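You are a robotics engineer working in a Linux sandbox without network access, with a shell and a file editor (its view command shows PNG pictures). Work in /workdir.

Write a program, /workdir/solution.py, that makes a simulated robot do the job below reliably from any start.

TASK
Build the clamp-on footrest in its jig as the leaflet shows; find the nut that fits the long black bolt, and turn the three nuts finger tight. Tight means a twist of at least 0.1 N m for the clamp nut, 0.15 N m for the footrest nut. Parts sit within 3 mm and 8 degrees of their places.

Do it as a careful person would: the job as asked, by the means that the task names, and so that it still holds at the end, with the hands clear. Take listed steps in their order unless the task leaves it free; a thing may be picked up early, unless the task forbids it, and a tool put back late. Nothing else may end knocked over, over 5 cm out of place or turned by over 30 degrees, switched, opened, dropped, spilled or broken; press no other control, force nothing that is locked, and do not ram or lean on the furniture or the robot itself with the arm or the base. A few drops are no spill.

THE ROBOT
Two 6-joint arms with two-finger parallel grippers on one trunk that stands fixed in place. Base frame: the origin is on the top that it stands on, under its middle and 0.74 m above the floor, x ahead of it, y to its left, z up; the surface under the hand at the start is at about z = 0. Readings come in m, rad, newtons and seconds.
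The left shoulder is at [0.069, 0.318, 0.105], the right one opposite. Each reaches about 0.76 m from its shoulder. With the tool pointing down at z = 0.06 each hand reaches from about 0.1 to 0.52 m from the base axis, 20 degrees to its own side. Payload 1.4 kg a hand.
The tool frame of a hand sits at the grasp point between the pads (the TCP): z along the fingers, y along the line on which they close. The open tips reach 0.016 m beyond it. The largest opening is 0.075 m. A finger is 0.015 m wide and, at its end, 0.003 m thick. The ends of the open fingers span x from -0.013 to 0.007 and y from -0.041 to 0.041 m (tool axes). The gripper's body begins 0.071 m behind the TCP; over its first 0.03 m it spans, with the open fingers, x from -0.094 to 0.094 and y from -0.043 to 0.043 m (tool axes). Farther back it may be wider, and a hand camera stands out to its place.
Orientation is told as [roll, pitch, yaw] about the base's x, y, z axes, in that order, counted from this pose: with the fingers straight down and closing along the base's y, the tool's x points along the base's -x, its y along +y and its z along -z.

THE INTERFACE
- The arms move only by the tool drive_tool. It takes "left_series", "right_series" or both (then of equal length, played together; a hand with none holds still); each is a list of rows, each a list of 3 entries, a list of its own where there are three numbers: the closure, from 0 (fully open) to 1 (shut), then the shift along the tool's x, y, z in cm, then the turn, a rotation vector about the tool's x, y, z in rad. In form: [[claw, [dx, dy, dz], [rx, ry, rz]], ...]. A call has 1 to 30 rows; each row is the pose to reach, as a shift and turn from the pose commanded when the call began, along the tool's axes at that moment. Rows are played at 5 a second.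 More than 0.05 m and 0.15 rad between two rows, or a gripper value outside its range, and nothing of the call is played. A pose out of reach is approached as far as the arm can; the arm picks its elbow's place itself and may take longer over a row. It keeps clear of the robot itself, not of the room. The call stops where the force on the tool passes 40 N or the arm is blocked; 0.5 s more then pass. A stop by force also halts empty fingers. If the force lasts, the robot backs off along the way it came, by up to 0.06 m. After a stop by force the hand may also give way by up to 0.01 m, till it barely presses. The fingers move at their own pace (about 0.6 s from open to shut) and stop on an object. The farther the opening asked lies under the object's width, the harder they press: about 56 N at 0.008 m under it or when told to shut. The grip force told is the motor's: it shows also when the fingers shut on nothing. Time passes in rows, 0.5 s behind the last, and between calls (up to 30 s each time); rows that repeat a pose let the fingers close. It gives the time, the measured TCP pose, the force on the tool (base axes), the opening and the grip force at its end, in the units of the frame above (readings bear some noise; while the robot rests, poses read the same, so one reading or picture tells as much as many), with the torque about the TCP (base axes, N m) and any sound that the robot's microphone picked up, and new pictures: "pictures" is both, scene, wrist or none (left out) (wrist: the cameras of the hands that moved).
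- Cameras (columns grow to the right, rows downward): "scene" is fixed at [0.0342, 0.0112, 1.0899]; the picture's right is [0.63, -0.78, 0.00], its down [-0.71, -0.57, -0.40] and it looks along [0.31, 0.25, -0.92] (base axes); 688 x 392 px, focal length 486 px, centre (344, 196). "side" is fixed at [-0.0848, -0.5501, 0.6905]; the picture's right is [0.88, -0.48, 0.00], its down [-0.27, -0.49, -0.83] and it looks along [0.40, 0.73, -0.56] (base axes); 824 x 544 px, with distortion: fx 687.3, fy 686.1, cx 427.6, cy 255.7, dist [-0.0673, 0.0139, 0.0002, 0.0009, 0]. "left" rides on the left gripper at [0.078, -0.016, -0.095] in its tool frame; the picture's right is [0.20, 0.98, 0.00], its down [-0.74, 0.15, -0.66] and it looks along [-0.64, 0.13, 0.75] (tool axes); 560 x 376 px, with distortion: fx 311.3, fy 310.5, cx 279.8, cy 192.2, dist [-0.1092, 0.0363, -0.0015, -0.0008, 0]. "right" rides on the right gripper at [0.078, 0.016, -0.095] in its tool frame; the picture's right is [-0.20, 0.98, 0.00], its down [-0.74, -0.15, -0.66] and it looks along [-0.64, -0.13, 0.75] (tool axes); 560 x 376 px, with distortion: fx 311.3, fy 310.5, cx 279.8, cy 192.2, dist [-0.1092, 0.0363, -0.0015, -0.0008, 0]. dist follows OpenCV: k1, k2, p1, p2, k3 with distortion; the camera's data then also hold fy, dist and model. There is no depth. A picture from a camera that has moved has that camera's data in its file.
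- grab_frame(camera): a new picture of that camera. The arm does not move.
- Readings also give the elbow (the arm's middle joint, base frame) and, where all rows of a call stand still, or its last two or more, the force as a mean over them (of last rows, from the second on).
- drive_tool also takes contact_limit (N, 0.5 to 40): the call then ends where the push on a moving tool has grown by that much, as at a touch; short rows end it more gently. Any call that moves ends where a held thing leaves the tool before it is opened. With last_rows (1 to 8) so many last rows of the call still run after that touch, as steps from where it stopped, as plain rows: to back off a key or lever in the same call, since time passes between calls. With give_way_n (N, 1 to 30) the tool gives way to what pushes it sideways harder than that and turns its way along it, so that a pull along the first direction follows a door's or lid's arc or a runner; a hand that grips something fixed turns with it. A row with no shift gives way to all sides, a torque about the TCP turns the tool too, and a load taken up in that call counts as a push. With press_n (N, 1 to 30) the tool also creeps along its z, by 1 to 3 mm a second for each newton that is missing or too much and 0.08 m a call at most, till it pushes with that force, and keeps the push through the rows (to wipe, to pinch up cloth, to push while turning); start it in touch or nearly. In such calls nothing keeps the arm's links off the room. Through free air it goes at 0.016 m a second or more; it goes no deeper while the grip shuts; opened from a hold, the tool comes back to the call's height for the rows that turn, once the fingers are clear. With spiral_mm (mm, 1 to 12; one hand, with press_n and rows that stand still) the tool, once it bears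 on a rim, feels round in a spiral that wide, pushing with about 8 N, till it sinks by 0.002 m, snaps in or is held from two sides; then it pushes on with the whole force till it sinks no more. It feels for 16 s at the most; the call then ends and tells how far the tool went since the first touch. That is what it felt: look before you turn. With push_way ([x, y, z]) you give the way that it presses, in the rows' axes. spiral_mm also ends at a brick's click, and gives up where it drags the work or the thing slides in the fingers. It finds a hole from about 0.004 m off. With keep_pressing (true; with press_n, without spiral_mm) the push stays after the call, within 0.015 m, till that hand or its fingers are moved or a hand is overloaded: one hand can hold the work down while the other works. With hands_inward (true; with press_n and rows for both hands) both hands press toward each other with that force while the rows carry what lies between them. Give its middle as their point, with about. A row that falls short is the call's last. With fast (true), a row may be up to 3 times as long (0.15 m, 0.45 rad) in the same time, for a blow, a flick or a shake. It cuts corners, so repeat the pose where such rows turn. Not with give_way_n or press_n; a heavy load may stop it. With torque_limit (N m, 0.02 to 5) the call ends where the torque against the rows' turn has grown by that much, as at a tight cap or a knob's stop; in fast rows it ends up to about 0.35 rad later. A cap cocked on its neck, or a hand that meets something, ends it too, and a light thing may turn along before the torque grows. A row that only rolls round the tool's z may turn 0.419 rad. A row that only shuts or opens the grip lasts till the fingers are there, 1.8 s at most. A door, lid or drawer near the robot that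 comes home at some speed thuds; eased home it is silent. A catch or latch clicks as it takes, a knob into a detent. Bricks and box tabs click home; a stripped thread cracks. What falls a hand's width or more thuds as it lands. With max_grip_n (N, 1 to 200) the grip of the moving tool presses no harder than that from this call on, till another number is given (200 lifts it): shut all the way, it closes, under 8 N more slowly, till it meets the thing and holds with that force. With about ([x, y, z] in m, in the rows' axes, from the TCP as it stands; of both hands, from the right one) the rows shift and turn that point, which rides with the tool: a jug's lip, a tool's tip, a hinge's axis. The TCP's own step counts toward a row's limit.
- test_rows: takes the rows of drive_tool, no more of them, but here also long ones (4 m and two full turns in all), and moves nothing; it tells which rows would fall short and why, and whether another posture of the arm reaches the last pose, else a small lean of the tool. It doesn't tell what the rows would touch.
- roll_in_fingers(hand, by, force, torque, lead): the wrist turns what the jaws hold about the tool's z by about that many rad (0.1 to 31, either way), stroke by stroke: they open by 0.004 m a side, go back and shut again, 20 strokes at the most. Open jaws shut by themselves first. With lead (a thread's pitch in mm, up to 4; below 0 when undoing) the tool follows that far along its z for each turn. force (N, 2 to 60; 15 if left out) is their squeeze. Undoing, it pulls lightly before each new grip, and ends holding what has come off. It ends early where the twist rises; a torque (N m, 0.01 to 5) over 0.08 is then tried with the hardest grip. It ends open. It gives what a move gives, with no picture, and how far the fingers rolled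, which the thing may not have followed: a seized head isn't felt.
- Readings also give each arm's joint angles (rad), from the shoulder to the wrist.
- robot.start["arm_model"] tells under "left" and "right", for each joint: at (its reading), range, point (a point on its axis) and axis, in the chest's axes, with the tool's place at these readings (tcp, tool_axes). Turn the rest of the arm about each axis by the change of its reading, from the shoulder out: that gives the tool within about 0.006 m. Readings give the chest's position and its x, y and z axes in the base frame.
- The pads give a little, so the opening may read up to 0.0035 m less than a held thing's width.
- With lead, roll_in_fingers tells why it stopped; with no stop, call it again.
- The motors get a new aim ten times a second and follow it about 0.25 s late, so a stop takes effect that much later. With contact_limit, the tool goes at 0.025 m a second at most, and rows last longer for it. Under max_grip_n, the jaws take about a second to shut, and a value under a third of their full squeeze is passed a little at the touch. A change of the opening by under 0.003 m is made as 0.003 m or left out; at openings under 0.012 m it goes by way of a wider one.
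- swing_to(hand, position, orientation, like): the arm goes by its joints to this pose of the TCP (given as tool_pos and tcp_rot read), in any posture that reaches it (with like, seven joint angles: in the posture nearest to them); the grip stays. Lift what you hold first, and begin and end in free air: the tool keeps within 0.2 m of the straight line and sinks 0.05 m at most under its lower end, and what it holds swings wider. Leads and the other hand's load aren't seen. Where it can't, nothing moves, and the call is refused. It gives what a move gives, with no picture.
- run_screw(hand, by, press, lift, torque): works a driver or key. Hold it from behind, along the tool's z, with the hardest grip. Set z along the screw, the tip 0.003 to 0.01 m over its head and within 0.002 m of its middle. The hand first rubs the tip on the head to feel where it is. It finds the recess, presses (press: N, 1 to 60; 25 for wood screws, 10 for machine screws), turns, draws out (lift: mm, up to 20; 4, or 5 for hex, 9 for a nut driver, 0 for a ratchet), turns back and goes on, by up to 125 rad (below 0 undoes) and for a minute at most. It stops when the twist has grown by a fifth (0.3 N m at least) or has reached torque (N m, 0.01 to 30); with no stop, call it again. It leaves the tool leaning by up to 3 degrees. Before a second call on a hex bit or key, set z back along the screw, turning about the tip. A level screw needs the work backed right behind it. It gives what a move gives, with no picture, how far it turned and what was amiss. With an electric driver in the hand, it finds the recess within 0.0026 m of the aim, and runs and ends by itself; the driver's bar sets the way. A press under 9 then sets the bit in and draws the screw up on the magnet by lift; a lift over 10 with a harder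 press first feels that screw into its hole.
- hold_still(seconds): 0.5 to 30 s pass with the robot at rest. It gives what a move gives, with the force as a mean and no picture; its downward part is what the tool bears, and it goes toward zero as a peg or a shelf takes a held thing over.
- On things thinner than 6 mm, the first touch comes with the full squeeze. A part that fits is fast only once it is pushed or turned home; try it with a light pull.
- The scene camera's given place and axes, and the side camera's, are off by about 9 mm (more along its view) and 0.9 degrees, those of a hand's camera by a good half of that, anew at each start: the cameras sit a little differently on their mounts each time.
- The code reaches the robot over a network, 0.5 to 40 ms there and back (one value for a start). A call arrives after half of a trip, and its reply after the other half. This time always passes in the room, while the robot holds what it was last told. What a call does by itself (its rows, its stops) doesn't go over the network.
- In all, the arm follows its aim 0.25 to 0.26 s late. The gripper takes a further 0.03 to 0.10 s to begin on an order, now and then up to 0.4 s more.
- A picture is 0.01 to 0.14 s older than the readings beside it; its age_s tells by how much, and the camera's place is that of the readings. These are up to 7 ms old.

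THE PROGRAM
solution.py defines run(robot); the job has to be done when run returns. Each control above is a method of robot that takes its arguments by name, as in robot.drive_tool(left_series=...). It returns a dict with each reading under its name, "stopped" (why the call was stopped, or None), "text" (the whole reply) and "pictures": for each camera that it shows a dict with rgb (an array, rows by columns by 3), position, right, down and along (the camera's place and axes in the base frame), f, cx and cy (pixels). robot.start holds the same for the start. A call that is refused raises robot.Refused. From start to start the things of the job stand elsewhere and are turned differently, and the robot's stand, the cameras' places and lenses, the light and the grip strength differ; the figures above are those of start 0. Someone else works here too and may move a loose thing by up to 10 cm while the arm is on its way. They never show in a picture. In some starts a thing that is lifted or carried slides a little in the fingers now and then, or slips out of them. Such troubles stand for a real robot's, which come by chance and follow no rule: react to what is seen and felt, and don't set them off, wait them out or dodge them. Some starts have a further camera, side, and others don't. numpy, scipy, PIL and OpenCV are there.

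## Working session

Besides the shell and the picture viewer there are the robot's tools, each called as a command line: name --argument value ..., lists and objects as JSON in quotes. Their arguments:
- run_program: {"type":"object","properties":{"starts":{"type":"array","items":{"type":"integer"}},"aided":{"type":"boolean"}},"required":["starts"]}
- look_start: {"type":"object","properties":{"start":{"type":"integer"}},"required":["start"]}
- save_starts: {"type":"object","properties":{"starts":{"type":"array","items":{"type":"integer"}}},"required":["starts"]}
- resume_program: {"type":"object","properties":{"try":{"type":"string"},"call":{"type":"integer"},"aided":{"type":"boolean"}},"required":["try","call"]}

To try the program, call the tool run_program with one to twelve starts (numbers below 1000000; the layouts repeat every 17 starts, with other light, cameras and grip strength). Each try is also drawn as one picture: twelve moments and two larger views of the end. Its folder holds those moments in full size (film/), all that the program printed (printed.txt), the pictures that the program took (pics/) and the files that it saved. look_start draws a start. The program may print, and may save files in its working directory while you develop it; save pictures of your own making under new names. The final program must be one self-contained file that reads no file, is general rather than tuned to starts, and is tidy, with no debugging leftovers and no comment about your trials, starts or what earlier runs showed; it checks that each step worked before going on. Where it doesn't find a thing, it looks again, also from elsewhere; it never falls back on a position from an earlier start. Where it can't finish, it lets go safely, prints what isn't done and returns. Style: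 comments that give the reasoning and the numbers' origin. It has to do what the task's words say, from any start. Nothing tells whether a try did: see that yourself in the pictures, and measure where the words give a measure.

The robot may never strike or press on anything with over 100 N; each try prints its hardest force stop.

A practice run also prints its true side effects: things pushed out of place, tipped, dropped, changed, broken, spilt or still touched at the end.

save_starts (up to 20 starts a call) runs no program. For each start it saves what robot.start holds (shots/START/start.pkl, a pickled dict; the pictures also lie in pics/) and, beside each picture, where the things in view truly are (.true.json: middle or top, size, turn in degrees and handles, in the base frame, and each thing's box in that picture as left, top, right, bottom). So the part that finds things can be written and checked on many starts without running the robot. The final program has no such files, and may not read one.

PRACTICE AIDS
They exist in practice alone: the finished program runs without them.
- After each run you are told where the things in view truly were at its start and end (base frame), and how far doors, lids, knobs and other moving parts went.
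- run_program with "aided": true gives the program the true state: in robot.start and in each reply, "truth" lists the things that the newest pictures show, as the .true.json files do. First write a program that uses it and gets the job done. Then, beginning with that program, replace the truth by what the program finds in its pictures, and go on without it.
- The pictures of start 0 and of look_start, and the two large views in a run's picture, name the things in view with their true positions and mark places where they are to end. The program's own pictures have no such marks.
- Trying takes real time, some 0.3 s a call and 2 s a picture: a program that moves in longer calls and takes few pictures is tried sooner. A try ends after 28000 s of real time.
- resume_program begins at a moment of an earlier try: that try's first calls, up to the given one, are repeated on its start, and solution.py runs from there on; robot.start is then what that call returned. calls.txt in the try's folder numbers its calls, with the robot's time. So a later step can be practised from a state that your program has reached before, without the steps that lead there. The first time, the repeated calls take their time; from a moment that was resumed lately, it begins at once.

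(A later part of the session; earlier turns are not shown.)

```bash
cd /workdir && cat src/j_work.py
```

```text
# ---------------------------------------------------------------------------------- handling parts

# Things of much the same size and colour are told apart by comparing how well each would fit.
RIVALS = {kind: group for group in (("washer", *SILVER_NUTS), ("clamp nut", "puck")) for kind in group}
PARKED = np.array([-0.8, -0.3, 1.75, 1.2, PI / 2, 0])       # folded up, and turned to its own side


class Workshop:
    """The two hands, what they know of the table, and how they find, take and put down parts."""

    def __init__(self, robot):
        self.robot = robot
        self.hands = [Hand(robot, side) for side in ("left", "right")]
        self.hand, self.helper = self.hands     # one builds; the other watches, and hands over what is out of reach
        self.hand.other, self.helper.other = self.helper, self.hand
        self.bench = Bench(self.hands)
        self.jig = None
        self.seated = []        # the parts in the jig
        self.spurned = []       # poses of the tool at which a grasp has failed
        self.failed = []        # and the kinds and places of the things that were to be grasped
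        self.last_seen = {}     # for each kind, where to begin looking if it is gone
        self.dropped = {}       # and where one has fallen
        self.ghosts = []        # things that were thought to be there, but did not show from near
        self.home = None        # the pose from which the held part was taken, if it may go back there
        self.lying = None       # and how it rested there
        self.used = []          # where it has been put down before, to no avail
        self.chart = None       # the table as it was at first

    def park(self, hand):
        self.bench.travel(hand, PARKED, opening=OPEN)

    def jig_places(self):
        """Where the jig may be: as the scene camera shows it, then with the arm out of its way, then as the hand does."""
        for _ in range(2):
            yield from jig_guesses([View(self.robot.grab_frame(camera="scene")["pictures"]["scene"])])
            self.park(self.hand)
        sweep = grid(np.arange(-1.5, 1.3, 0.45), [-0.2], [1.45], [1.3], [PI / 2], (-1, 1))
        yield from jig_guesses(views_from(self.bench, self.hand, sweep))

    def find_jig(self):
        """Find the jig and calibrate the building hand on it. Returns the views of it."""
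        for guess in self.jig_places():
            try:
                views = jig_views(self.bench, self.hand, guess, 14)
                self.jig = Thing("jig", calibrate(self.hand, views, guess, False), JIG)
                return views
            except Trouble as trouble:
                print("Looking elsewhere for the jig:", trouble)
        raise Trouble("no jig is to be seen")

    def look_over_table(self):
        """Find the jig, the leaflets and the parts."""
        bench, hand = self.bench, self.hand
        self.park(self.helper)
        views = self.find_jig()
        bench.things, centre = [self.jig], self.jig.T[:3, 3]
        views += survey(bench, hand, hand.arm.base, 0.15, views)
        for blot in Chart(bench, views, hand.arm.base, 0.17).peaks("bolt", resting("bolt"), [0], 1, self.known()):
            blot.rests = laid_out("bolt")
            bench.things += [blot] * int(blot.score > 0.35)
        note("near bolt", [(mm(t.centre), t.score) for t in bench.things[1:]])
        bench.lean = np.inf
        views += survey(bench, hand, centre, 0.42, views)
        chart = Chart(bench, views, centre, 0.45)
        bench.leaflets = find_leaflets(chart, self.jig) or bench.leaflets
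        bench.things += find(chart, [*GRIPS, "clamp nut", "oversize nut", "undersize nut"], self.known())
        chart.views, chart.shares = [], chart.shares[:1].copy()
        self.chart = chart

    def calibrate_helper(self):
        self.park(self.hand)
        calibrate(self.helper, jig_views(self.bench, self.helper, self.jig.T, 10), self.jig.T, True)
        self.park(self.helper)

    def known(self):
        return self.bench.fixed + self.bench.leaflets + self.bench.things

    def loose(self, kind):
        return [thing for thing in self.bench.things if thing.kind == kind and thing not in self.seated]

    def near(self, point, radius=0.1):
        return [thing for thing in self.bench.things if norm((thing.centre - point)[:2]) < radius + thing.shape.radius]

    def close_views(self, hand, point, count):
        return views_from(self.bench, hand, self.bench.postures_to_see(hand, point, count))

    def suspects(self, kind):
        """What may be a loose thing of this kind: the known ones, then what shows round where it was, wider and wider."""
        hand, bench = self.hand, self.bench
        rivals = [thing for other in RIVALS.get(kind, ()) for thing in self.loose(other) if thing.rests and not thing.sure]
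        yield from dict.fromkeys(sorted(self.loose(kind), key=self.failures) + rivals)
        jig, views = self.jig.T[:3, 3], []
        seen, fell = self.last_seen.get(kind, jig), self.dropped.get(kind)
        rounds = [(seen, 0.14), (seen, 0.28)] if fell is None else [(fell, 0.14), (fell, 0.28), (seen, 0.14)]
        for k, (centre, radius) in enumerate(rounds + [(jig, 0.5)]):
            centre = centre * (1, 1, 0)
            found = self.search_fall(kind, centre, views) if fell is not None and k == 0 else []
            views += self.close_views(hand, centre, 0 if found else 2)
            views += survey(bench, hand, centre, radius, views)
            # What has only been seen from afar may have been mistaken, and be what is sought.
            known = [thing for thing in self.known() if thing.sure or thing.rests is None or radius < 0.2]
            found += candidates(Chart(bench, views, centre, radius + 0.04), kind, known, True)
            for thing in found:
                thing.score -= 0.3 * sum(ghost.kind == kind and overlap(ghost, thing) for ghost in self.ghosts)
                thing.score -= 0.15 if thing.perched else 0.25 * self.foreign(thing)     # a free pose fits more easily
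            found = sorted(found, key=lambda thing: -thing.score)[:3]
            note("seek", kind, radius, len(views), [(mm(t.centre), round(float(t.score), 2), "P" * t.perched) for t in found])
            yield from (thing for thing in found if thing.score > 0.35)

    def search_fall(self, kind, place, views):
        """The likeliest thing of this kind that has been caught by something near a place, in a list. Adds to the views."""
        close = self.close_views(self.hand, place + (0, 0, 0.03), 6)
        views.extend(close)
        if len(close) < 3:
            return []
        _, cameras = measure(close, [], [], [self.jig, *self.seated], (6, 4, 3, 2))
        for view, T in zip(close, cameras):
            view.T = T
        return sorted(perched(self.bench, close, kind, place, self.near(place, 0.15)), key=lambda thing: -thing.score)[:1]

    def foreign(self, thing):
        """Whether a thing that seems to have fallen over lies where something like it lay from the start."""
        return tilt_of(thing.T) > 1 and not self.chart.lacks(thing)

    def failures(self, thing):
        """How many grasps have failed at a thing."""
        return sum(kind == thing.kind and norm(at - thing.centre) < 0.008 for kind, at in self.failed)

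    def seek(self, kind):
        """A loose thing of this kind, seen from near. After two failed grasps at a doubtful one, a better one is sought."""
        doubtful = None
        for suspect in self.suspects(kind):
            if suspect.kind == kind and suspect in self.bench.things:
                self.last_seen[kind] = suspect.centre
            thing = self.inspect(self.hand, suspect)
            if thing and thing.kind == kind and not (doubtful and thing.score < 0.9 * doubtful.score):
                if self.failures(thing) != 2 or (thing.score > 0.9 * FITS[kind] and "nut" not in kind):
                    return thing
                doubtful = doubtful or thing
        if doubtful not in self.bench.things:
            raise Trouble(f"no {kind} is to be seen")
        return doubtful

    def inspect(self, hand, suspect):
        """Look at a loose thing from near. Returns what is there, with its pose measured, or None."""
        bench = self.bench
        views = self.close_views(hand, suspect.centre, 5 if suspect.perched else 3)
        if not views:
            views = survey(bench, hand, suspect.centre, 0.04, [])
        if suspect in bench.things:
            bench.things.remove(suspect)
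        others = [other for other in self.near(suspect.centre) if other.rests is None or not overlap(other, suspect)]

        def trial(kind):
            if suspect.perched:
                return refine_freely(Thing(kind, suspect.T @ pose(suspect.shape.centre - SHAPES[kind].centre)), views, others)
            rests = laid_out(kind) + fallen(kind) * int(tilt_of(suspect.rest) > 1)
            return refine(kind, suspect.place, suspect.rests if kind == suspect.kind else rests, views, others)

        trials = [trial(kind) for kind in RIVALS.get(suspect.kind, [suspect.kind])]
        thing = max(trials, key=lambda thing: thing.score)
        note("inspect", suspect.kind, len(views), np.round([t.score for t in trials], 2), thing.kind, mm(thing.T[:3, 3]), tilt_of(thing.T).round(2), "P" * thing.perched, "F" * int(self.foreign(thing)))
        least = 0.8 if thing.perched or self.foreign(thing) else 2 / 3 if tilt_of(thing.T) < 1 else 0.55
        if thing.score < least * FITS[thing.kind]:
            self.ghosts.append(suspect)
            return None
        anchors = [self.jig, *self.seated] * thing.perched
        (thing.T,), _ = measure(views, [thing], [freedom(thing)], anchors, pivots=[pose(thing.centre)])
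        for other in anchors[1:]:       # it may be between the U-bolt's legs or on them, or on the long bolt
            if other.shape.distance(apply(inv(other.T) @ thing.T, thing.shape.points), 0.01).min() < 3 * MM:
                top = BOLT_TOP if other.kind == "bolt" and threaded(thing, other) else LEG_TOP
                thing.lift = max(thing.lift, (top + 8) * MM - apply(thing.T, thing.shape.corners)[:, 2].min())
        if LOOKS[thing.kind][1] == PI / 3 and abs(thing.T[2, 2]) > 0.99:      # a hexagon's turn shows only faintly
            thing.T = max(thing.T @ about("z", np.arange(-PI / 6, PI / 6, PI / 48)),
                          key=lambda T: agreement(Thing(thing.kind, T), views, others))
        thing.sure = True
        bench.things = [thing] + [other for other in bench.things
                                  if other.rests is None or not overlap(other, thing, 3 * MM if other.sure else 1 * MM)]
        if thing.kind in BLOCKS and not self.loose(BLOCKS[thing.kind]):
            bench.things += filter(None, [find_block(thing, yaw_of(self.jig.T) + PI / 2, views, others)])
            note(" block", [(round(b.score, 2), mm((inv(self.jig.T) @ b.T)[:2, 3])) for b in self.loose(BLOCKS[thing.kind])])
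        return thing

    @staticmethod
    def holds(thing):
        """The ways to take hold of a thing, the better first: the poses that it may be taken to have, and grips."""
        if tilt_of(thing.T) < 1:
            yield thing.T @ twins(thing.kind), grips(thing.kind)
        if thing.perched or not 0.2 < tilt_of(thing.T) < 1:     # between level fingers, a flat thing that leans would flip up
            yield thing.T[None], rough_grips(thing)

    def take_hold(self, hand, thing, poses, plan):
        """Grip a thing that may have any of these poses, as planned. Returns its pose."""
        _, grip, width, (way, *_) = plan
        bench, opening, T, slant = self.bench, width + 2 * GAP, poses[way % len(poses)], SLANTS[way // len(poses)]
        top = apply(T, thing.shape.corners)[:, 2].max() - (T @ grip)[2, 3] + TIP
        over = hand.solve(way_up(np.linspace(0.02, LIFT[-1] if slant.any() else top + 0.018, 8), slant) @ T @ grip)
        good = (hand.arm.room(over) > 0.03) & (bench.clearance(hand, over, opening) > 0.003) & (hand.own_gap(over) > 0.006)
        hand.grip(opening)
        try:
            bench.travel(hand, over[max(np.cumprod(good).sum() - 1, 0)])
            return self.grasp(hand, thing, T, grip, width)
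        except Trouble:
            self.spurned.append(T @ grip)
            self.failed.append((thing.kind, thing.centre))
            self.let_go(hand, opening)
            raise

    def take(self, hand, thing, poses, plan):
        """Grip a thing and lift it."""
        bench, part = self.bench, self.take_hold(hand, thing, poses, plan)
        bench.things.remove(thing)
        hand.held, hand.held_width = Thing(thing.kind, inv(hand.tool) @ part), hand.width
        hand.held.T[1, 3] -= hand.held.centre[1]         # closing has drawn it to the middle
        if thing.kind == "rubber":      # its grooves, 9 mm apart, show from so near
            hand.held.shape = rubber_shape(hand.width / MM, range(9, 64, 9))
        self.home = part if tilt_of(part) < 0.01 and thing not in self.seated and not thing.perched else None
        self.lying = lying_of(thing)
        bench.back_off(hand, thing.lift)
        if thing.kind == "U-bolt" and self.home is not None:
            bench.fixed.append(Thing("stand", up(-part[2, 3]) @ part @ about("z", PI / 2)))
        self.look_at_held(hand)

    def grasp(self, hand, thing, T, grip, width):
        """From just over a thing, go down and shut the fingers on it. Returns its pose."""
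        # From here the camera shows how the fingers stand to it, whatever the arm's errors are.
        view, part = hand.look_close(), Thing(thing.kind, T)
        others = [other for other in self.near(thing.centre) if other is not thing]
        part.T, score = scan(part, [view], square(5 * MM, 0.5 * MM), others=others)
        note(" over", round(score, 2), mm((part.T - T)[:3, 3]))
        self.robot.note("over", view=view.T, part=(part.kind, part.T), T=T, tool=hand.tool, mount=hand.mount(), width=hand.width)
        if score > 0.6 * thing.score:
            part.T = locate(part, [view], [1 * MM, 1 * MM, 0, 0, 0, 0.03], (2, 2), others)
        elif self.failures(thing):      # it has been found here again, so it only shows badly from above
            part.T = T
        else:
            raise Trouble(f"the {thing.kind} has moved")
        grasp = part.T @ grip
        tips = min(apply(T, shape.corners)[:, 2].min() for shape, T in hand.screens(grasp)[:2])
        tips -= PLATE * (thing.perched and JIG.distance(apply(inv(self.jig.T), grasp[None, :3, 3] * (1, 1, 0)), 0.01)[0] < 0.01)
        with contextlib.suppress(FellShort):    # next to its own body, the robot may refuse the last millimetres
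            hand.glide(up(0.008) @ grasp)
            hand.settle(up(0.008) @ grasp, 1 * MM, tries=2)
            if tips < 1.5 * MM:     # that is less than the arm's error, so the fingers feel for the table
                hand.glide(up(-3 * MM) @ grasp, 1.5 * MM, free=False)
                hand.follow(hand.q, free=False)     # and ease off, or they would stick to it as they close
            else:
                hand.glide(grasp, 2 * MM)
                hand.settle(grasp, 0.8 * MM, tries=3, free=False)
        note(" at", mm((hand.tool - grasp)[:3, 3]), mm(tips), hand.reply[hand.side + "_force"])
        if hand.tool[2, 3] > grasp[2, 3] - min(tips, 0) + 5.5 * MM or norm((hand.tool - grasp)[:2, 3]) > GAP:
            raise Trouble(f"something is in the fingers' way at the {thing.kind}")
        width = own_width(thing, grip, width)
        self.shut(hand, thing.kind, width)
        least, most = 0.6 * width - 1 * MM, width + 2.5 * MM
        if thing.kind == "footrest nut" and width < 20 * MM:
            # By its flats it reads 1 mm under its width, and the other silver nuts differ from it by 2.5 mm or more.
            least, most = width - 2.3 * MM, width + 1.2 * MM
        if not least < hand.width < most:
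            raise Trouble(f"the fingers missed the {thing.kind}: they read {hand.width / MM:.1f} mm")
        return part.T

    @staticmethod
    def shut(hand, kind, width):
        """Shut the fingers on a part. Where they meet a nut's flange, they try again a little higher."""
        hand.grip(0, SQUEEZE.get(kind, 200))
        for _ in range(2):
            if "nut" in kind and width + 2 * MM < hand.width < width + 8 * MM:
                note("  flange", hand.width)
                hand.grip(width + 2 * GAP)
                hand.glide(up(2 * MM) @ hand.tool, free=False)
                hand.grip(0)

    @staticmethod
    def still_held(hand):
        if hand.width < hand.held_width - 3 * MM:
            raise Trouble(f"the {hand.held.kind} has slipped out")

    def look_at_held(self, hand):
        """See whether the held part has slid down. More than that cannot be told from one picture."""
        self.still_held(hand)
        part, views = Thing(hand.held.kind, hand.tool @ hand.held.T, hand.held.shape), [hand.look_close()]
        near = scan(part, views, square(1 * MM, 0.5 * MM, np.arange(-4, 4.1, 0.5) * MM))
        far = scan(part, views, still_gripped(part, hand.tool, hand.width, square(1 * MM, 0.5 * MM, np.arange(-50, 0, 0.5) * MM)))
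        note(" held %.2f %.2f" % (near[1], far[1]), mm((near[0] - part.T)[2, 3]), mm((far[0] - part.T)[2, 3]))
        if far[1] > near[1] + 0.05:
            hand.held.T = inv(hand.tool) @ far[0]

    def let_go(self, hand, opening, height=0.035):
        hand.grip(opening)
        hand.held = None
        self.bench.back_off(hand, height)

    def put_downs(self, hand, kind, seat, lying, drops=(0, 4, 8, 14)):
        """Stacks of poses in which a part may be put on the bare table, with how it then rests; the handiest first.

        Best is upright, with a turn to the building arm like that in its seat, so that one grip serves for
        both; else it is put as it was lying. Where the fingertips reach below it, it is let go a little higher.
        """
        spots, chosen = self.chart.bare() + (0, 0, 0.005), []
        room = SHAPES[kind].radius + 0.025
        for thing in self.known():
            spots = spots[thing.shape.distance(apply(inv(thing.T), spots), room + 0.01) > room]
        cost = sum((norm(spots[:, :2] - other.arm.base, axis=1) - 0.28) ** 2 for other in (hand, self.hand))
        cost += 0.1 * norm(spots - self.jig.T[:3, 3], axis=1) ** 2
        cost += 0.5 * sum(norm(spots - spot, axis=1) < 0.04 for spot in self.used)
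        for _ in range(min(len(spots), 8)):
            chosen.append(spots[cost.argmin()] * (1, 1, 0))
            cost[norm(spots - chosen[-1], axis=1) < 0.05] += 1
        rests = righted(kind, lying)
        if tilt_of(lying) > 0.1:        # a part that leans on its block falls flat when it is put down so
            rests.insert(len(rests) * int(tilt_of(lying) > 1), lying)
        for rest, drop, spread, spot in itertools.product(rests, drops, (0.45, PI), chosen):
            round_arm = [np.arctan2(*(point[:2] - self.hand.arm.base)[::-1]) for point in (spot, seat[:3, 3])]
            yaws = np.arange(0, 2 * PI, PI / 12)
            yaws = yaws[abs(wrap(yaws, LOOKS[kind][1] or PI / 12)) <= spread] + yaw_of(seat) + round_arm[0] - round_arm[1]
            yield pose(spot + (0, 0, drop * MM)) @ about("z", yaws) @ rest, rest

    def put_aside(self, hand, seat):
        """Put the held part down: back where it was, or else wherever that can be done."""
        kind, shape = hand.held.kind, SHAPES[hand.held.kind]
        home = [] if self.home is None else [(self.home[None], resting(kind))]
        # If it has slid or swung too far in the fingers for anything else, it goes down as it hangs now.
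        hanging = resting(kind, pose(turn=turn_of(hand.tool @ hand.held.T)))
        for poses, rest in itertools.chain(home, self.put_downs(hand, kind, seat, self.lying),
                                           self.put_downs(hand, kind, seat, hanging, (0, 8, 16, 24, 32))):
            plan = plan_grip(self.bench, hand, (inv(hand.held.T)[None], np.full(1, hand.width), np.zeros(1)),
                             [raised(poses, LIFT + 2 * MM)])
            if plan:
                break
        else:
            raise Trouble(f"there is no place to put the {kind} down")
        T = poses[plan[3][0]]
        note("put down", kind, mm(T[:3, 3]), tilt_of(T).round(2))
        self.home, self.used = None, [*self.used, T[:3, 3]]
        self.bench.travel(hand, hand.solve(up(0.025) @ T @ inv(hand.held.T)))
        self.look_at_held(hand)
        for height in (15, 6, -1):      # by pieces, as the gripper or the part may meet something sooner
            hand.glide(up(height * MM) @ T @ inv(hand.held.T), (4 if height > 0 else 2) * MM, free=False)
            if hand.borne:
                note(" borne", height, hand.reply[hand.side + "_force"])
                hand.follow(hand.q, free=False)
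                break
        thing = Thing(kind, pose((hand.tool @ hand.held.T - T)[:3, 3] * (1, 1, 0)) @ T)
        thing.rests = laid_out(kind) + fallen(kind) * ("nut" in kind or bool(tilt_of(T) > 0.1))
        thing.rest = min(thing.rests, key=lambda other: norm((other - rest)[2, :3]))
        self.bench.things.insert(0, thing)
        if tilt_of(T) > 0.1 or height > 0:      # it will topple or fall, and it may end anyhow
            self.dropped[kind] = thing.centre
        self.let_go(hand, hand.width + 2 * GAP, apply(T, shape.corners)[:, 2].max() - hand.tool[2, 3] + 0.035)

    def bring(self, hand, thing, seat):
        """Put a thing that cannot be taken straight to its seat where it can. Returns whether this hand could."""
        options = []
        for here, choices in self.holds(thing):
            start = lifted(hand, thing, here)
            plan = plan_grip(self.bench, hand, choices, [start], thing, self.spurned)
            if plan:
                options.append((plan[0] + 0.5 * len(options), here, choices, start))
                if plan[0] < 0.8:
                    break
        for _, here, choices, start in sorted(options, key=lambda option: option[0]):
            for poses, _ in self.put_downs(hand, thing.kind, seat, lying_of(thing)):
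                plan = plan_grip(self.bench, hand, choices, [start, raised(poses, LIFT)], thing, self.spurned)
                if plan:
                    note("bring", hand.side, thing.kind, "%.2f" % plan[0], "lean %.2f" % tilt_of(start[plan[3][0], 0] @ plan[1] @ DOWN), "slant", plan[3][0] // len(here), "width", mm(plan[2]))
                    self.take(hand, thing, here, plan)
                    self.home = None
                    self.put_aside(hand, seat)
                    return True
        return False

    def fetch(self, kind, ways):
        """Take a part so that it can go along one of these ways, which is returned; regrip it first if need be."""
        hand, helper = self.hand, self.helper
        for regrips in range(4):
            thing, plan = self.seek(kind), None
            here, choices = next(self.holds(thing))
            if tilt_of(thing.T) < 1 or kind == "U-bolt":    # what has fallen over is stood up first, if it can stand
                plan = plan_grip(self.bench, hand, choices, [lifted(hand, thing, here), ways], thing, self.spurned)
            good = plan and (plan[0] < 2.5 or regrips or kind == "U-bolt")
            if not good and self.bring(hand, thing, ways[0, 0]):
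                continue
            if plan:
                note(kind, "plan %.2f pitch %.1f" % (plan[0], -np.arctan2(-plan[1][2, 0], -plan[1][2, 2])), mm(plan[1][:3, 3]), "slant", plan[3][0] // len(here))
                self.take(hand, thing, here, plan)
                return ways[plan[3][1]]
            self.park(hand)
            thing = self.inspect(helper, thing)
            if not thing or not self.bring(helper, thing, ways[0, 0]):
                break
            self.park(helper)
        raise Trouble(f"the {kind} is out of reach")
```

```bash
cd /workdir && cat src/i_grip.py
```

```text
# ---------------------------------------------------------------------------------- grips

# For each kind: the grips' places along its x, turns about its z (at 0 the fingers close along its y)
# and widths; the heights of the fingertips over its origin; and how much of the pads lies on it.
GRIPS = {
    "bolt": ([(0, yaw, 12) for yaw in (0, 15, 30, 45)], (45, 60, 75, 88), 12),
    "U-bolt": ([(0, 90, 46)], (36, 44), 12),
    "tube": ([(x, 0, 28) for x in (-28, -22, 22, 28)], (-6,), 11),
    "saddle": ([(-19, 0, 22.2), (19, 0, 22.2), (0, 0, 22.2), (0, 90, 58.2)], (3, 6), 10),
    "bracket": ([(x, yaw, 30) for x in range(-44, 29, 9) for yaw in (0, 180)], (-3, 0.5), 6),
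    "rubber": ([(0, 0, 34)], (20, 32, 45, 56), 12),
    "washer": ([(0, 0, 32)], (0.3,), 3),
    "clamp nut": ([(0, 0, 12.9)], (5.5,), 6),
    "footrest nut": ([(0, 0, 19)], (6,), 8),
}
PAD = np.array([(x, 0, z) for z in np.arange(-10, 14.51, 0.25) for x in np.arange(-30, 6.31, 0.35)]) * MM
PAD = PAD[FINGER.distance(PAD, 0.01) < 1e-6]
SQUEEZE = {"rubber": 14}        # in newtons, where it is not to be the hardest
GAP = 5 * MM            # between each open finger and the part
LIFT = np.array([0, 5, 20, 35]) * MM    # the way up from the table that has to be free


def leaning_grips(places, band):
    """The tool's poses, the widths and the costs of grips at some places, each with its width and cost.

    A place is a pose between the fingertips, and the pads hold on for a band above it. A grip may
    lean about the line on which the fingers close: the wrist cannot hold the tool upright high
    over the table, and the gripper has to keep clear of the long bolt.
    """
    found = []
    for pitch in np.arange(-1.2, 1.21, 0.1):
        leaning = about("y", pitch) @ DOWN
        pad = apply(leaning, PAD)
        lowest = pad[:, 2].min()
        middle = pad[pad[:, 2] < lowest + band, 0].mean()
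        found += [(place @ pose((-middle, 0, -lowest)) @ leaning, width, cost + (pitch + 0.1) ** 2)
                  for place, width, cost in places]
    return [np.array(column) for column in zip(*found)]


@functools.cache
def grips(kind):
    """All grips on a kind, in its own frame. Far from its middle, a part's weight twists it in the fingers."""
    places, heights, band = GRIPS[kind]
    return leaning_grips([(pose((x * MM, 0, height * MM)) @ about("z", np.radians(yaw)), width * MM,
                           (x / 80) ** 2 + 0.3 * (0 < height < 1))
                          for (x, yaw, width), height in itertools.product(places, heights)], band * MM)


def rough_grips(thing):
    """Grips that only serve to put a part elsewhere, however it lies; in its own frame.

    The fingers close level and low. They may start from beside the part, and draw it away from what is near.
    """
    is_round, places = LOOKS[thing.kind][1] < 2 and abs(thing.T[2, 2]) > 0.99, []
    for back in inv(thing.T) @ thing.place @ about("z", [0, PI / 2] if thing.kind == "saddle" else [0]):
        points = apply(inv(back), thing.shape.points)
        for x in [0] if is_round else np.linspace(-0.3, 0.3, 5) * np.ptp(points[:, 0]):
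            y, z = points[abs(points[:, 0] - x) < 6 * MM, 1:].T
            middle = (y.min() + y.max()) / 2
            height = z[abs(y - middle) > np.ptp(y) / 2 - 0.3 * MM].min()
            T = back @ pose((x, middle, max(height - 6 * MM, 0.7 * MM + max(z.min(), 0) * thing.perched)))
            places += [(T @ up(rise) @ about("z", yaw), np.ptp(y), (x / 0.08) ** 2 + 100 * rise)
                       for yaw in np.arange(0, 6.2, PI / 12 if is_round else PI) for rise in (0, 2 * MM)[:1 + thing.perched]]
    T, widths, costs = leaning_grips(places, 8 * MM)
    body = thing.shape.distance(apply(T, BODY_BALLS[:, :3]).reshape(-1, 3), 0.04).reshape(len(T), -1)
    keep = (body - BODY_BALLS[:, 3]).min(1) > 2 * MM
    aside = np.outer((0, -0.5, 0.5, -1, 1), (OPEN - widths[keep]) / 2 - GAP)
    return ((T[keep] @ pose(np.multiply.outer(aside, (0, 1, 0)))).reshape(-1, 4, 4),
            (widths[keep] + 2 * abs(aside)).ravel(), (costs[keep] + 25 * abs(aside)).ravel())


def twins(kind):
    """The turns about its z that leave a part as it is."""
    return about("z", np.arange(0, 2 * PI - 0.01, LOOKS[kind][1] or PI / 12))


def raised(poses, heights):
    """For each pose, the way straight up from it."""
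    return up(heights) @ poses[:, None]


def own_width(thing, grip, width):
    """A thing's width in a grip, which may start from beside it."""
    return width - 2 * abs(apply(inv(grip), thing.shape.centre[None])[0, 1])


def lifted(hand, thing, poses):
    """The ways up from the table for a thing at these poses, its own or twins of that; slant by slant.

    Only next to the arm's base is there a need to slant. A thing that leans is gripped aslant,
    where the lower finger rides on the table till it has closed.
    """
    tilt = tilt_of(thing.T)
    sunk = (GAP + 4 * MM) * np.sin(tilt) - apply(thing.T, thing.shape.corners)[:, 2].min()
    slants = SLANTS if norm(thing.centre[:2] - hand.arm.base) < 0.12 else SLANTS[:1]
    heights = np.r_[0, np.linspace(5 * MM, thing.lift, int(thing.lift / 0.02) + 2)]
    ways = way_up(heights, slants)[:, None] @ up(max(sunk, 0) * (thing.kind == "bracket" and tilt < 1)) @ poses[:, None]
    return ways.reshape(-1, len(heights), 4, 4)


def plan_grip(bench, hand, choices, ends, thing=None, spurned=()):
    """The best of these grips for a part that has to go along one of the ways given for each end of its trip.

    Each end is a stack of ways, and each way a stack of the part's poses, from where it rests.
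    thing is the part, if it has yet to be taken, and spurned lists poses of the tool that have failed.
    Returns the cost, the grip's pose and width, and which way to take at each end; or None.
    """
    T, widths, costs = choices
    paths, rough = [], []
    for ways in ends:
        tools = ways[:, None] @ T[:, None]
        paths.append(hand.solve(tools))
        x, y, z, height = np.moveaxis(tools[:, :, 0, 2], -1, 0)
        tips = height + TIP * z - 5 * MM * abs(x) - (widths / 2 + GAP) * abs(y)
        room = hand.arm.room(paths[-1]).min(2) * (tips > 0)
        rough.append(np.where(room > 0.03, 2 * ramp(room, 0.25, 0) ** 2, np.inf))
        gap = hand.own_gap(paths[-1][room > 0.03]).min(1)
        rough[-1][room > 0.03] += np.where(gap > -3 * MM, np.maximum(1.4 - gap / 0.013, 0) ** 2, np.inf)
        for failed in spurned:      # it is the same with the fingers' places changed
            off = inv(failed) @ tools[:, :, 0]
            turn = 2 - abs(off[..., 1, 1]) - off[..., 2, 2]
            rough[-1] += 2 * np.exp(-(norm(off[..., :3, 3], axis=-1) / 0.012) ** 2 - turn / 0.1)
    bounds = costs + sum(cost.min(0) for cost in rough)
    best = None
    for j in np.argsort(bounds):
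        if bounds[j] >= (best[0] - 0.05 if best else np.inf):
            break
        total, chosen = costs[j], []
        for q, cost in zip(paths, rough):
            ways = np.flatnonzero(np.isfinite(cost[:, j]))
            gap = bench.clearance(hand, q[ways, j].reshape(-1, 6), widths[j] + 2 * GAP, skip=[thing] * len(chosen))
            gap = gap.reshape(len(ways), -1)
            # Where the part rests, the fingertips are meant to be close to what it rests on.
            least = gap[:, 1:].min(1)
            if thing and not chosen and own_width(thing, T[j], widths[j]) < widths[j] - GAP:
                for opening in np.linspace(own_width(thing, T[j], widths[j]), widths[j], 3):     # they close a long way
                    gap[:, 0] = np.minimum(gap[:, 0], bench.clearance(hand, q[ways, j, 0], opening, skip=[thing]))
            cost = np.where((gap[:, 0] > 0) & (least > 1.5 * MM), cost[ways, j] + 3 * ramp(least, 4.5 * MM, 0) ** 2, np.inf)
            limit = best[0] if best else np.inf
            k = next((k for k in np.argsort(cost) if total + cost[k] < limit and hand.allowed(q[ways[k], j])), None)
            if k is None:
                break
            total += cost[k]
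            chosen.append(ways[k])
        else:
            best = total, T[j], widths[j], chosen
    return best


def still_gripped(part, tool, width, shifts):
    """Those of the shifts that leave some of a held part between the pads."""
    pad = apply(tool, PAD[::37] + (0, width / 2, 0))
    distance = part.shape.distance(apply(inv(part.T), (pad - shifts[:, None]).reshape(-1, 3)), 0.01)
    return shifts[(distance.reshape(len(shifts), -1).min(1) < 2.5 * MM) | (norm(shifts, axis=1) < 2 * MM)]


def between_pads(part, views, tool, width, others, touching):
    """The pose of a held part, which may have slid and swung between the pads; only upward if it touches something."""
    pads = tool @ up(0.008)

    def shown(T):
        return sum(len(view.edges(part.shape, inv(view.T) @ T)[0]) for view in views) + 1

    def refined(T):
        """A pose in which less of the part shows fits more easily by chance, and counts less."""
        trial = Thing(part.kind, T, part.shape)
        trial.T = locate(trial, views, [2 * MM, 0.3 * MM, 2 * MM, 0.01, 0.04, 0.015], (5, 4, 3, 2, 2), others, pads)
        return trial.T, scan(trial, views, np.zeros((1, 3)))[1] * min(shown(trial.T) / shown(part.T) / 0.8, 1)

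    def merit(trial):
        """Scores vary by 0.05 or so. Only a clearly better fit proves a slide, and small slides are the likelier.

        A swing counts as well by its angle: it hardly moves a nut, whose weight is too small to cause one.
        """
        slide = norm(apply(trial[0], part.shape.points) - apply(part.T, part.shape.points), axis=1).mean()
        slide += 25 * MM * norm(turn_of(inv(part.T) @ trial[0]))
        return trial[1] - 0.08 * ramp(slide, 3 * MM, 7 * MM) - 3 * slide

    shifts = grid(np.arange(-30, 30.1, 1.2), [0], np.arange(-18, 30.1, 1.2)) @ tool[:3, :3].T * MM
    shifts = still_gripped(part, tool, width, shifts[shifts[:, 2] > (-2 * MM if touching else -1)])
    swings = inv(part.T) @ pads @ about("y", np.arange(-0.45, 0.46, 0.03)) @ inv(pads) @ part.T
    rough = [scan(part, views, shifts, [swing], slack=1.2 * MM) for swing in swings]
    return max([refined(T) for T in [part.T] + [T for T, _ in sorted(rough, key=merit)[-5:]]], key=merit)[0]
```

```bash
cd /workdir && cat src/k_job.py | sed -n 1,330p
```

```text
# ---------------------------------------------------------------------------------- the job

class Step:
    """A part's seat in the jig (y and z in mm, turn in degrees), what it goes onto, and the heights
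    (mm, of its origin in the jig) at which it meets the top of that and has to be lined up."""

    def __init__(self, kind, y, z, yaw, *stops):
        self.kind, self.stops = kind, stops
        self.seat = pose((0, y * MM, z * MM)) @ about("z", np.radians(yaw))
        self.thing = None       # the part, once it is in
        self.aim = None         # the pose that it was last meant to have there
        self.stuck = False      # whether it sits too high or aslant
        self.done = False


TRIES = 8
LEAST_SCORE = 0.33      # parts in the jig score 0.4 to 0.9, and an empty seat up to 0.3
# Nuts: the thread's pitch, how far they slide onto its tip, and the twist to stop at, which is twice
# what is asked: the torque's reading errs by up to 0.1 N m, and the pads give way at about 0.5 N m.
THREADS = {"clamp nut": (1.25 * MM, 3.1 * MM, 0.25), "footrest nut": (1.75 * MM, 4.4 * MM, 0.35)}
# Where to try a hole, from where the pictures show it: twice there, then on a ring round it.
POKES = np.vstack([np.zeros((2, 3)), ring(1.7, 0, n=7)[np.arange(7) * 3 % 7]]) * MM
TWISTS = np.array([0, 0, 0, 0, 0.25, -0.25, 0.5, 0.12, -0.12])      # and the bolt's head, in other turns


def leaflet_steps():
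    return [Step("bolt", POST_Y, 46.5, 0, (54, None)),
            Step("U-bolt", U_Y, 11.3, 90, (31, None)),
            Step("tube", U_Y, 33.9, 0, (LEG_TOP + 8, "U-bolt")),
            Step("saddle", U_Y, 42, 90, (LEG_TOP, "U-bolt")),
            Step("bracket", 1, 56, -90, (BOLT_TOP, "bolt"), (LEG_TOP, "U-bolt")),
            Step("clamp nut", U_Y - LEG, 62, 0, (LEG_TOP, "U-bolt")),
            Step("clamp nut", U_Y + LEG, 62, 0, (LEG_TOP, "U-bolt")),
            Step("rubber", POST_Y, 61.5, 0, (BOLT_TOP, "bolt")),
            Step("washer", POST_Y, 133.5, 0, (BOLT_TOP, "bolt")),
            Step("footrest nut", POST_Y, 136.5, 0, (BOLT_TOP, "bolt"))]


class Job(Workshop):

    def __init__(self, robot):
        super().__init__(robot)
        self.steps = leaflet_steps()
        self.lookouts = []      # the postures from which the helper watches a part go in, each with its error there

    def alike(self, step):
        return [other for other in self.steps if other.kind == step.kind]

    def part(self, kind):
        return next((thing for thing in self.seated if thing.kind == kind), None)

    def ways(self, step):
        """The ways into its seat, one for each turn that a part may have there."""
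        seats = self.jig.T @ step.seat @ twins(step.kind)
        entry = step.stops[0][0] * MM - step.seat[2, 3]
        if step.kind not in THREADS:
            return raised(seats, np.r_[0, np.linspace(5 * MM, entry + 0.012, 5)])
        # A nut may have any turn, and there has to be room to start it by a sixth of a turn.
        seats = self.jig.T @ step.seat @ about("z", np.arange(0, 2 * PI, PI / 12)) @ up(entry - THREADS[step.kind][1])
        return seats[:, None] @ np.concatenate([up([0, 0.005, 0.016]), about("z", [-PI / 6, -PI / 3])])

    def sight(self, onto=None, touching=False, guided=False):
        """Measure the held part, the tool and what the part goes onto against the jig, with both hands' cameras.

        guided: the part is already on its rods or in its socket, where it cannot swing.
        """
        hand, held, helper = self.hand, self.hand.held, self.helper
        self.still_held(hand)
        targets = [onto] if onto else []
        anchors = [thing for thing in [self.jig, *self.seated] if thing is not onto]
        doubts = [[0.5 * MM, 0.3 * MM, 0.5 * MM, 0.01, 0.01, 0.015]] + [[0.3 * MM] * 2 + [0] + [0.005] * 3] * len(targets)
        watched = []
        for q, _ in self.lookouts:
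            if norm(helper.q - q) > 0.1:
                self.bench.travel(helper, q)
            watched.append((helper.look(), hand.tool))
        views = [hand.look_close()]
        for view, then in watched:
            view.crept = then @ inv(hand.tool)
            views.append(view)
        believed = np.array([view.T for view in views])
        cameras = inv([hand.error] + [error for _, error in self.lookouts]) @ believed
        # The part is first taken to be where it was, and is only sought elsewhere if that fits worse than it did.
        for search in (False, True):
            tool = cameras[0] @ inv(hand.mount())
            for view, T in zip(views, cameras):
                view.T, view.screens = T, view.screens if view.hand is hand else hand.screens(inv(T) @ tool)
            part = Thing(held.kind, tool @ held.T, held.shape)
            if search:
                part.T = between_pads(part, views, tool, hand.width, anchors + targets, touching)
            poses, cameras = measure(views, [part, *targets], doubts, anchors, (6, 5, 4, 3, 2, 2)[2 * search:], part,
                                     [tool @ up(0.008)] + [thing.T for thing in targets])
            for item, T in zip([part, *views], [poses[0], *cameras]):
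                item.T = T
            score = scan(part, views, np.zeros((1, 3)))[1]
            if guided or 0 < held.score < score + 0.05:
                break
        before = held.T  # DEV
        held.T, held.score = hand.mount() @ inv(cameras[0]) @ part.T, score
        if onto:
            onto.T = poses[1]
        hand.error, *errors = believed @ inv(cameras)
        self.lookouts = [(q, error) for (q, _), error in zip(self.lookouts, errors)][::-1]     # the next begins from here
        note(" sight %.2f" % held.score, "S" * int(search), mm((held.T - before)[:3, 3]), mm(turn_of(held.T @ inv(before))), "arm", mm((hand.error @ poses[0] - poses[0])[:3, 3]), *[mm((e @ poses[0] - poses[0])[:3, 3]) for e in errors])
        self.robot.note("sight2", before=before, believed=believed, width=hand.width, score=held.score, onto=bool(onto), touching=touching, cameras=cameras, part=(part.kind, poses[0]), things=[(t.kind, t.T) for t in anchors + targets], mount=hand.mount())

    def add_lookout(self, way):
        """Give the helper one more place to watch from, while the building hand goes through these postures.

        One is mostly enough; but if the holding hand's camera sees little of the jig, nothing else
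        tells how far the part is along the helper's line of sight.
        """
        first = self.lookouts[0][0] if self.lookouts else None
        self.lookouts.append((self.bench.posture_to_watch(self.helper, self.hand, way, first), np.eye(4)))

    def tool_for(self, T):
        """Where to send the tool, for the held part to get to T."""
        return self.hand.error @ T @ inv(self.hand.held.T)

    def install(self, step):
        """Take a part from the table to its seat; a nut only onto the tip of its thread."""
        hand, bench, kind = self.hand, self.bench, step.kind
        seat = self.lift_off(step) if step.thing else self.fetch(kind, self.ways(step))[0]
        hand.error, self.lookouts, step.aim = np.eye(4), [], seat
        hover = step.stops[0][0] * MM + 0.012 - seat[2, 3]
        # It may slide down on the way, so it arrives as much higher as the arm allows.
        path = hand.solve(self.tool_for(up(np.r_[hover - 0.012, 0, hover + np.arange(0, 0.03, 0.005)]) @ seat))
        path = path[np.cumprod(hand.arm.room(path) > 0.02).astype(bool)]
        if len(path) < 3:
            raise Trouble(f"the {kind} has slid too far in the fingers")
        bench.travel(hand, path[-1])
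        for _ in range(2 if kind == "bracket" else 1):      # that one hides the jig from the hand that holds it
            self.add_lookout(path[[0, 1, -1]])
        for k, (height, onto) in enumerate(step.stops):
            if k:
                self.slide_down(seat, (height + 9) * MM, self.part(onto))
            depth = THREADS[kind][1] if kind in THREADS else 6 * MM
            seat = self.enter(seat, height * MM, self.part(onto), depth, path[[0, 1, -1]])
        step.aim = self.start_nut(step) if kind in THREADS else self.push_home(seat)
        self.let_go(hand, hand.width + 2 * GAP, hover + 0.03)
        self.check(step)
        if not step.thing or step.stuck:
            raise Trouble(f"the {kind} is not in its seat")

    def lift_off(self, step):
        """Take a part that is stuck in the jig out again. Returns its seat."""
        thing, seat = step.thing, self.expected(step)
        thing.lift = step.stops[0][0] * MM + 0.012 - thing.T[2, 3]
        ways = raised(thing.T @ twins(step.kind), np.r_[0, np.linspace(5 * MM, thing.lift, 5)])
        plan = plan_grip(self.bench, self.hand, grips(step.kind), [ways], thing, self.spurned)
        if not plan:
            raise Trouble(f"the {step.kind} is stuck where it cannot be gripped")
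        try:
            self.take(self.hand, thing, ways[:, 0], plan)
        finally:
            if self.hand.held:
                self.seated.remove(thing)
                step.thing = None
        return seat @ twins(step.kind)[plan[3][0]]

    def slide_down(self, seat, height, onto):
        """Lower the held part along the bolt to this height. It may catch where the thread meets the shank."""
        for aside in POKES[:5]:
            if self.lower(self.tool_for(pose(aside) @ self.lined_up(seat, height, onto)), 3 * MM, (0, 1, 2)):
                return
            self.hand.rise(6 * MM)
            self.sight(guided=True)
        raise Trouble(f"the {self.hand.held.kind} does not go down")

    def push_home(self, seat):
        """Lower the held part to its seat, or as near as the fingers can follow it, and return its pose."""
        hand = self.hand
        for _ in range(2):
            goals = up(np.arange(0, 0.01, 1 * MM)) @ seat
            free = self.bench.clearance(hand, hand.solve(goals @ inv(hand.held.T))) > -0.5 * MM
            goal = goals[free.argmax()]
            self.lower(self.tool_for(goal), 2 * MM, (0, 1, 2))
            self.sight(guided=True)
            T = inv(hand.error) @ hand.tool @ hand.held.T
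            note(" down", free.argmax(), mm((inv(seat) @ T)[:3, 3]), mm(turn_of(inv(seat) @ T)), hand.reply["left_force"])
            if T[2, 3] < goal[2, 3] + 3 * MM:
                return T
            hand.rise(3 * MM)       # pressing locks a part that is cocked on its rods
        if T[2, 3] > seat[2, 3] + 25 * MM:       # over less, it is left to slide home by itself
            raise Trouble(f"the {hand.held.kind} does not go down")
        return T

    def lined_up(self, seat, height, onto):
        """The pose in which a part, with its origin at this height, is in line with the top of what it goes onto."""
        T = up(height - seat[2, 3]) @ seat
        if onto is None:
            return T
        meant = self.jig.T @ next(step.seat for step in self.steps if step.thing is onto)
        top = onto.T @ up(onto.shape.corners[:, 2].max())
        turn = 0 if onto.kind == "bolt" or self.part("bracket") else wrap(yaw_of(onto.T) - yaw_of(meant), PI)
        return pose(top[:3, 3] * (1, 1, 0)) @ about("z", turn) @ pose(-meant[:3, 3] * (1, 1, 0)) @ T

    def enter(self, meant, height, onto, depth, way):
        """Line the held part up just over this height, and lower it by the depth past there. Returns its seat.

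        Where it meets a rim, it is lifted and tried a little aside: dragged, it would take the loose bolt along.
        """
        hand, slack = self.hand, min(3 * MM, depth - 1.3 * MM)
        hole = inv(meant) @ (*(onto.T if onto else meant)[:2, 3], meant[2, 3], 1)

        def tool_for(gap):
            return self.tool_for(pose(aside) @ self.lined_up(seat, height + gap, onto))

        def miss(gap):
            return ((tool_for(gap) - hand.tool) @ hand.held.T @ hole)[:3]

        self.sight(onto)
        for aside, twist in zip(POKES, TWISTS * (hand.held.kind == "bolt")):
            seat = meant @ about("z", twist)
            # The joints stick and slip, so that a millimetre is about as near as they get.
            for gap, within in np.array([(9, 2.5), (3, 0.7), (3, 0.9), (3, 1.1), (3, 1.4)]) * MM:
                if norm(miss(gap) * (1, 1, 0.3 * (gap < 5 * MM))) > within:
                    hand.settle(tool_for(gap), 0.6 * within, (hand.held.T @ hole)[:3], 3)
                    self.sight(onto)
                    note("  miss", mm(miss(gap)))
            through = self.lower(tool_for(-depth), slack, (0, 1))
            self.sight(onto, touching=True)
            note("  in", through, mm(aside), mm(miss(-depth)))
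            x, y, short = -miss(-depth)       # what rests on a rim has mostly been pushed aside by it as well
            if through and short + 0.7 * max(np.hypot(x, y) - 1.5 * MM, 0) < slack + 1 * MM:
                return seat
            hand.rise(miss(6 * MM)[2] + 2 * MM)
            if len(self.lookouts) < 2:
                self.add_lookout(way)
                self.sight(onto)
        raise Trouble(f"the {hand.held.kind} does not go in")

    def lower(self, T, within, radii):
        """Lower the tool to T and press lightly; where the part catches, work it round in circles of these radii (mm).

        The arm gives by about 1.5 mm a newton, so the way is gone in pieces, to press with 10 N at most.
        """
        hand, start = self.hand, self.hand.tool
        off = inv(start) @ T
        pieces = int(norm(off[:3, 3]) / 0.014) + 1
        for k in range(1, pieces + 1):
            goal = moved(start, np.r_[off[:3, 3], turn_of(off)] * k / pieces)
            slack = within if k == pieces else 4 * MM
            hand.glide(up(-1.5 * MM * (k == pieces)) @ goal, 2 * MM, free=False)
            for radius in radii:
                if hand.tool[2, 3] < goal[2, 3] + slack:
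                    break
                note("  caught", mm((hand.tool - goal)[:3, 3]), radius, hand.reply["left_force"])
                press = max(hand.tool[2, 3] - 5 * MM, goal[2, 3] - 3 * MM) - goal[2, 3]
                a = np.linspace(0, 4 * PI, 21)[:-1]
                r = radius * MM * np.sin(a / 4) ** 0.5
                circles = pose(np.c_[r * np.cos(a), r * np.sin(a), np.full(len(a), press)])
                hand.follow(hand.solve(circles @ goal)[::1 if radius else 8], free=False)
                hand.glide(up(-1.5 * MM * (k == pieces)) @ goal, 2 * MM, free=False)
            if hand.tool[2, 3] > goal[2, 3] + slack:
                return False
        return True

    def expected(self, step):
        """Where a part in the jig should be: in its seat, turned as it was put in; a nut on its thread."""
        seats, T = self.jig.T @ step.seat @ twins(step.kind), step.thing.T if step.thing else step.aim
        if step.kind in THREADS:
            return pose((*seats[0, :2, 3], T[2, 3])) @ about("z", yaw_of(T))
        return seats[norm(turn_of(inv(seats) @ T), axis=1).argmin()]

    def look_in_jig(self, step, count):
        """Look at a step's part from a few sides, and measure all that is in the jig, starting from where it should be."""
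        thing, views = step.thing, self.close_views(self.hand, step.thing.centre, count)
        if not views:
            raise Trouble(f"the {step.kind} cannot be looked at")
        for other in self.steps:
            if other.thing:
                other.thing.T = self.expected(other)
        earlier = [other for other in self.seated if other is not thing]
        doubt = [1 * MM] * 3 + [0.015, 0.015, 0.03]
        _, cameras = measure(views, earlier, [doubt] * len(earlier), [self.jig], (6, 4, 3, 2))
        for view, T in zip(views, cameras):
            view.T = T
        heights = np.arange(step.seat[2, 3] - 3 * MM, step.stops[0][0] * MM + 2 * MM, 1 * MM) - thing.T[2, 3]
        shifts, others = square(3 * MM, 1 * MM, heights), [self.jig, *earlier]
        turns = about("z", np.arange(-2, 3) * PI / 15) if LOOKS[step.kind][1] == PI / 3 else [np.eye(4)]
        if step.kind == "tube":         # one end of it may lie on a cradle's end
            shifts, turns = square(10.5 * MM, 1.5 * MM, heights[:16]), about("y", (-0.06, 0, 0.06))
        T, score = scan(thing, views, shifts, turns, others)
        if step.kind == "bolt" and score < 0.5:     # it may be cocked, with its head partly up on the socket's rim
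            shifts, turns = square(3 * MM, 1.5 * MM, np.arange(0, 7, 2) * MM), pose(turn=square(0.7, 0.04))
            T = max((T, score + 0.1), scan(thing, views, shifts, turns, others), key=lambda fit: fit[1])[0]
        thing.T = T
        poses, cameras = measure(views, self.seated, [doubt] * len(self.seated), [self.jig], (3, 3, 2, 2))
        for item, T in zip([*self.seated, *views], [*poses, *cameras]):
            item.T = T
        for other in self.seated:
            other.score = scan(other, views, square(0.5 * MM, 0.5 * MM), others=[self.jig, *self.seated])[1]
        if step.kind == "washer":       # the bare rubber has much the same edges, but is 0.9 dark against 0.2 to 0.5
            face = apply(thing.T, ring(11.5, 3) * MM)
            thing.score *= np.mean([view.read(colours(view)[..., DARK], view.project(face)) for view in views]) < 0.8
        self.robot.note("check", cameras=cameras, things=[(t.kind, t.T) for t in [self.jig, *self.seated]], kind=thing.kind)
        note(" seated %s %.2f" % (step.kind, thing.score), mm((inv(self.jig.T @ step.seat) @ thing.T)[:3, 3]), "tilt %.2f" % tilt_of(thing.T))

    def check(self, step):
        """Find out whether a step's part is in the jig, and whether it is down. Bad news takes a second, closer look."""
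        self.park(self.helper)
        if not step.thing:
            step.thing = Thing(step.kind, self.expected(step))
            self.bench.things.append(step.thing)
            self.seated.append(step.thing)
        thing, first = step.thing, step.thing.T
        for count in (3, 5):
            thing.T = first
            self.look_in_jig(step, count)
            high = thing.T[2, 3] - step.seat[2, 3] > 2.5 * MM or tilt_of(thing.T) > (0.04 if step.kind == "tube" else 0.07)
            step.stuck = high and step.kind not in THREADS
            if thing.score > LEAST_SCORE and not step.stuck:
                return
        if thing.score < LEAST_SCORE:
            self.bench.things.remove(thing)
            self.seated.remove(thing)
            step.thing = None

    def mend_bolt(self):
        """See to the long bolt, if it showed badly at the last look in the jig.

        Till the clamp is tight, a nudge at it or at the bracket may cock it in its socket, or throw it out.
        """
        step = next(step for step in self.steps if step.kind == "bolt")
        clamped = any(other.done for other in self.steps if other.kind == "clamp nut")
        if clamped or not step.done or (step.thing and step.thing.score > LEAST_SCORE and not step.stuck):
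            return
```

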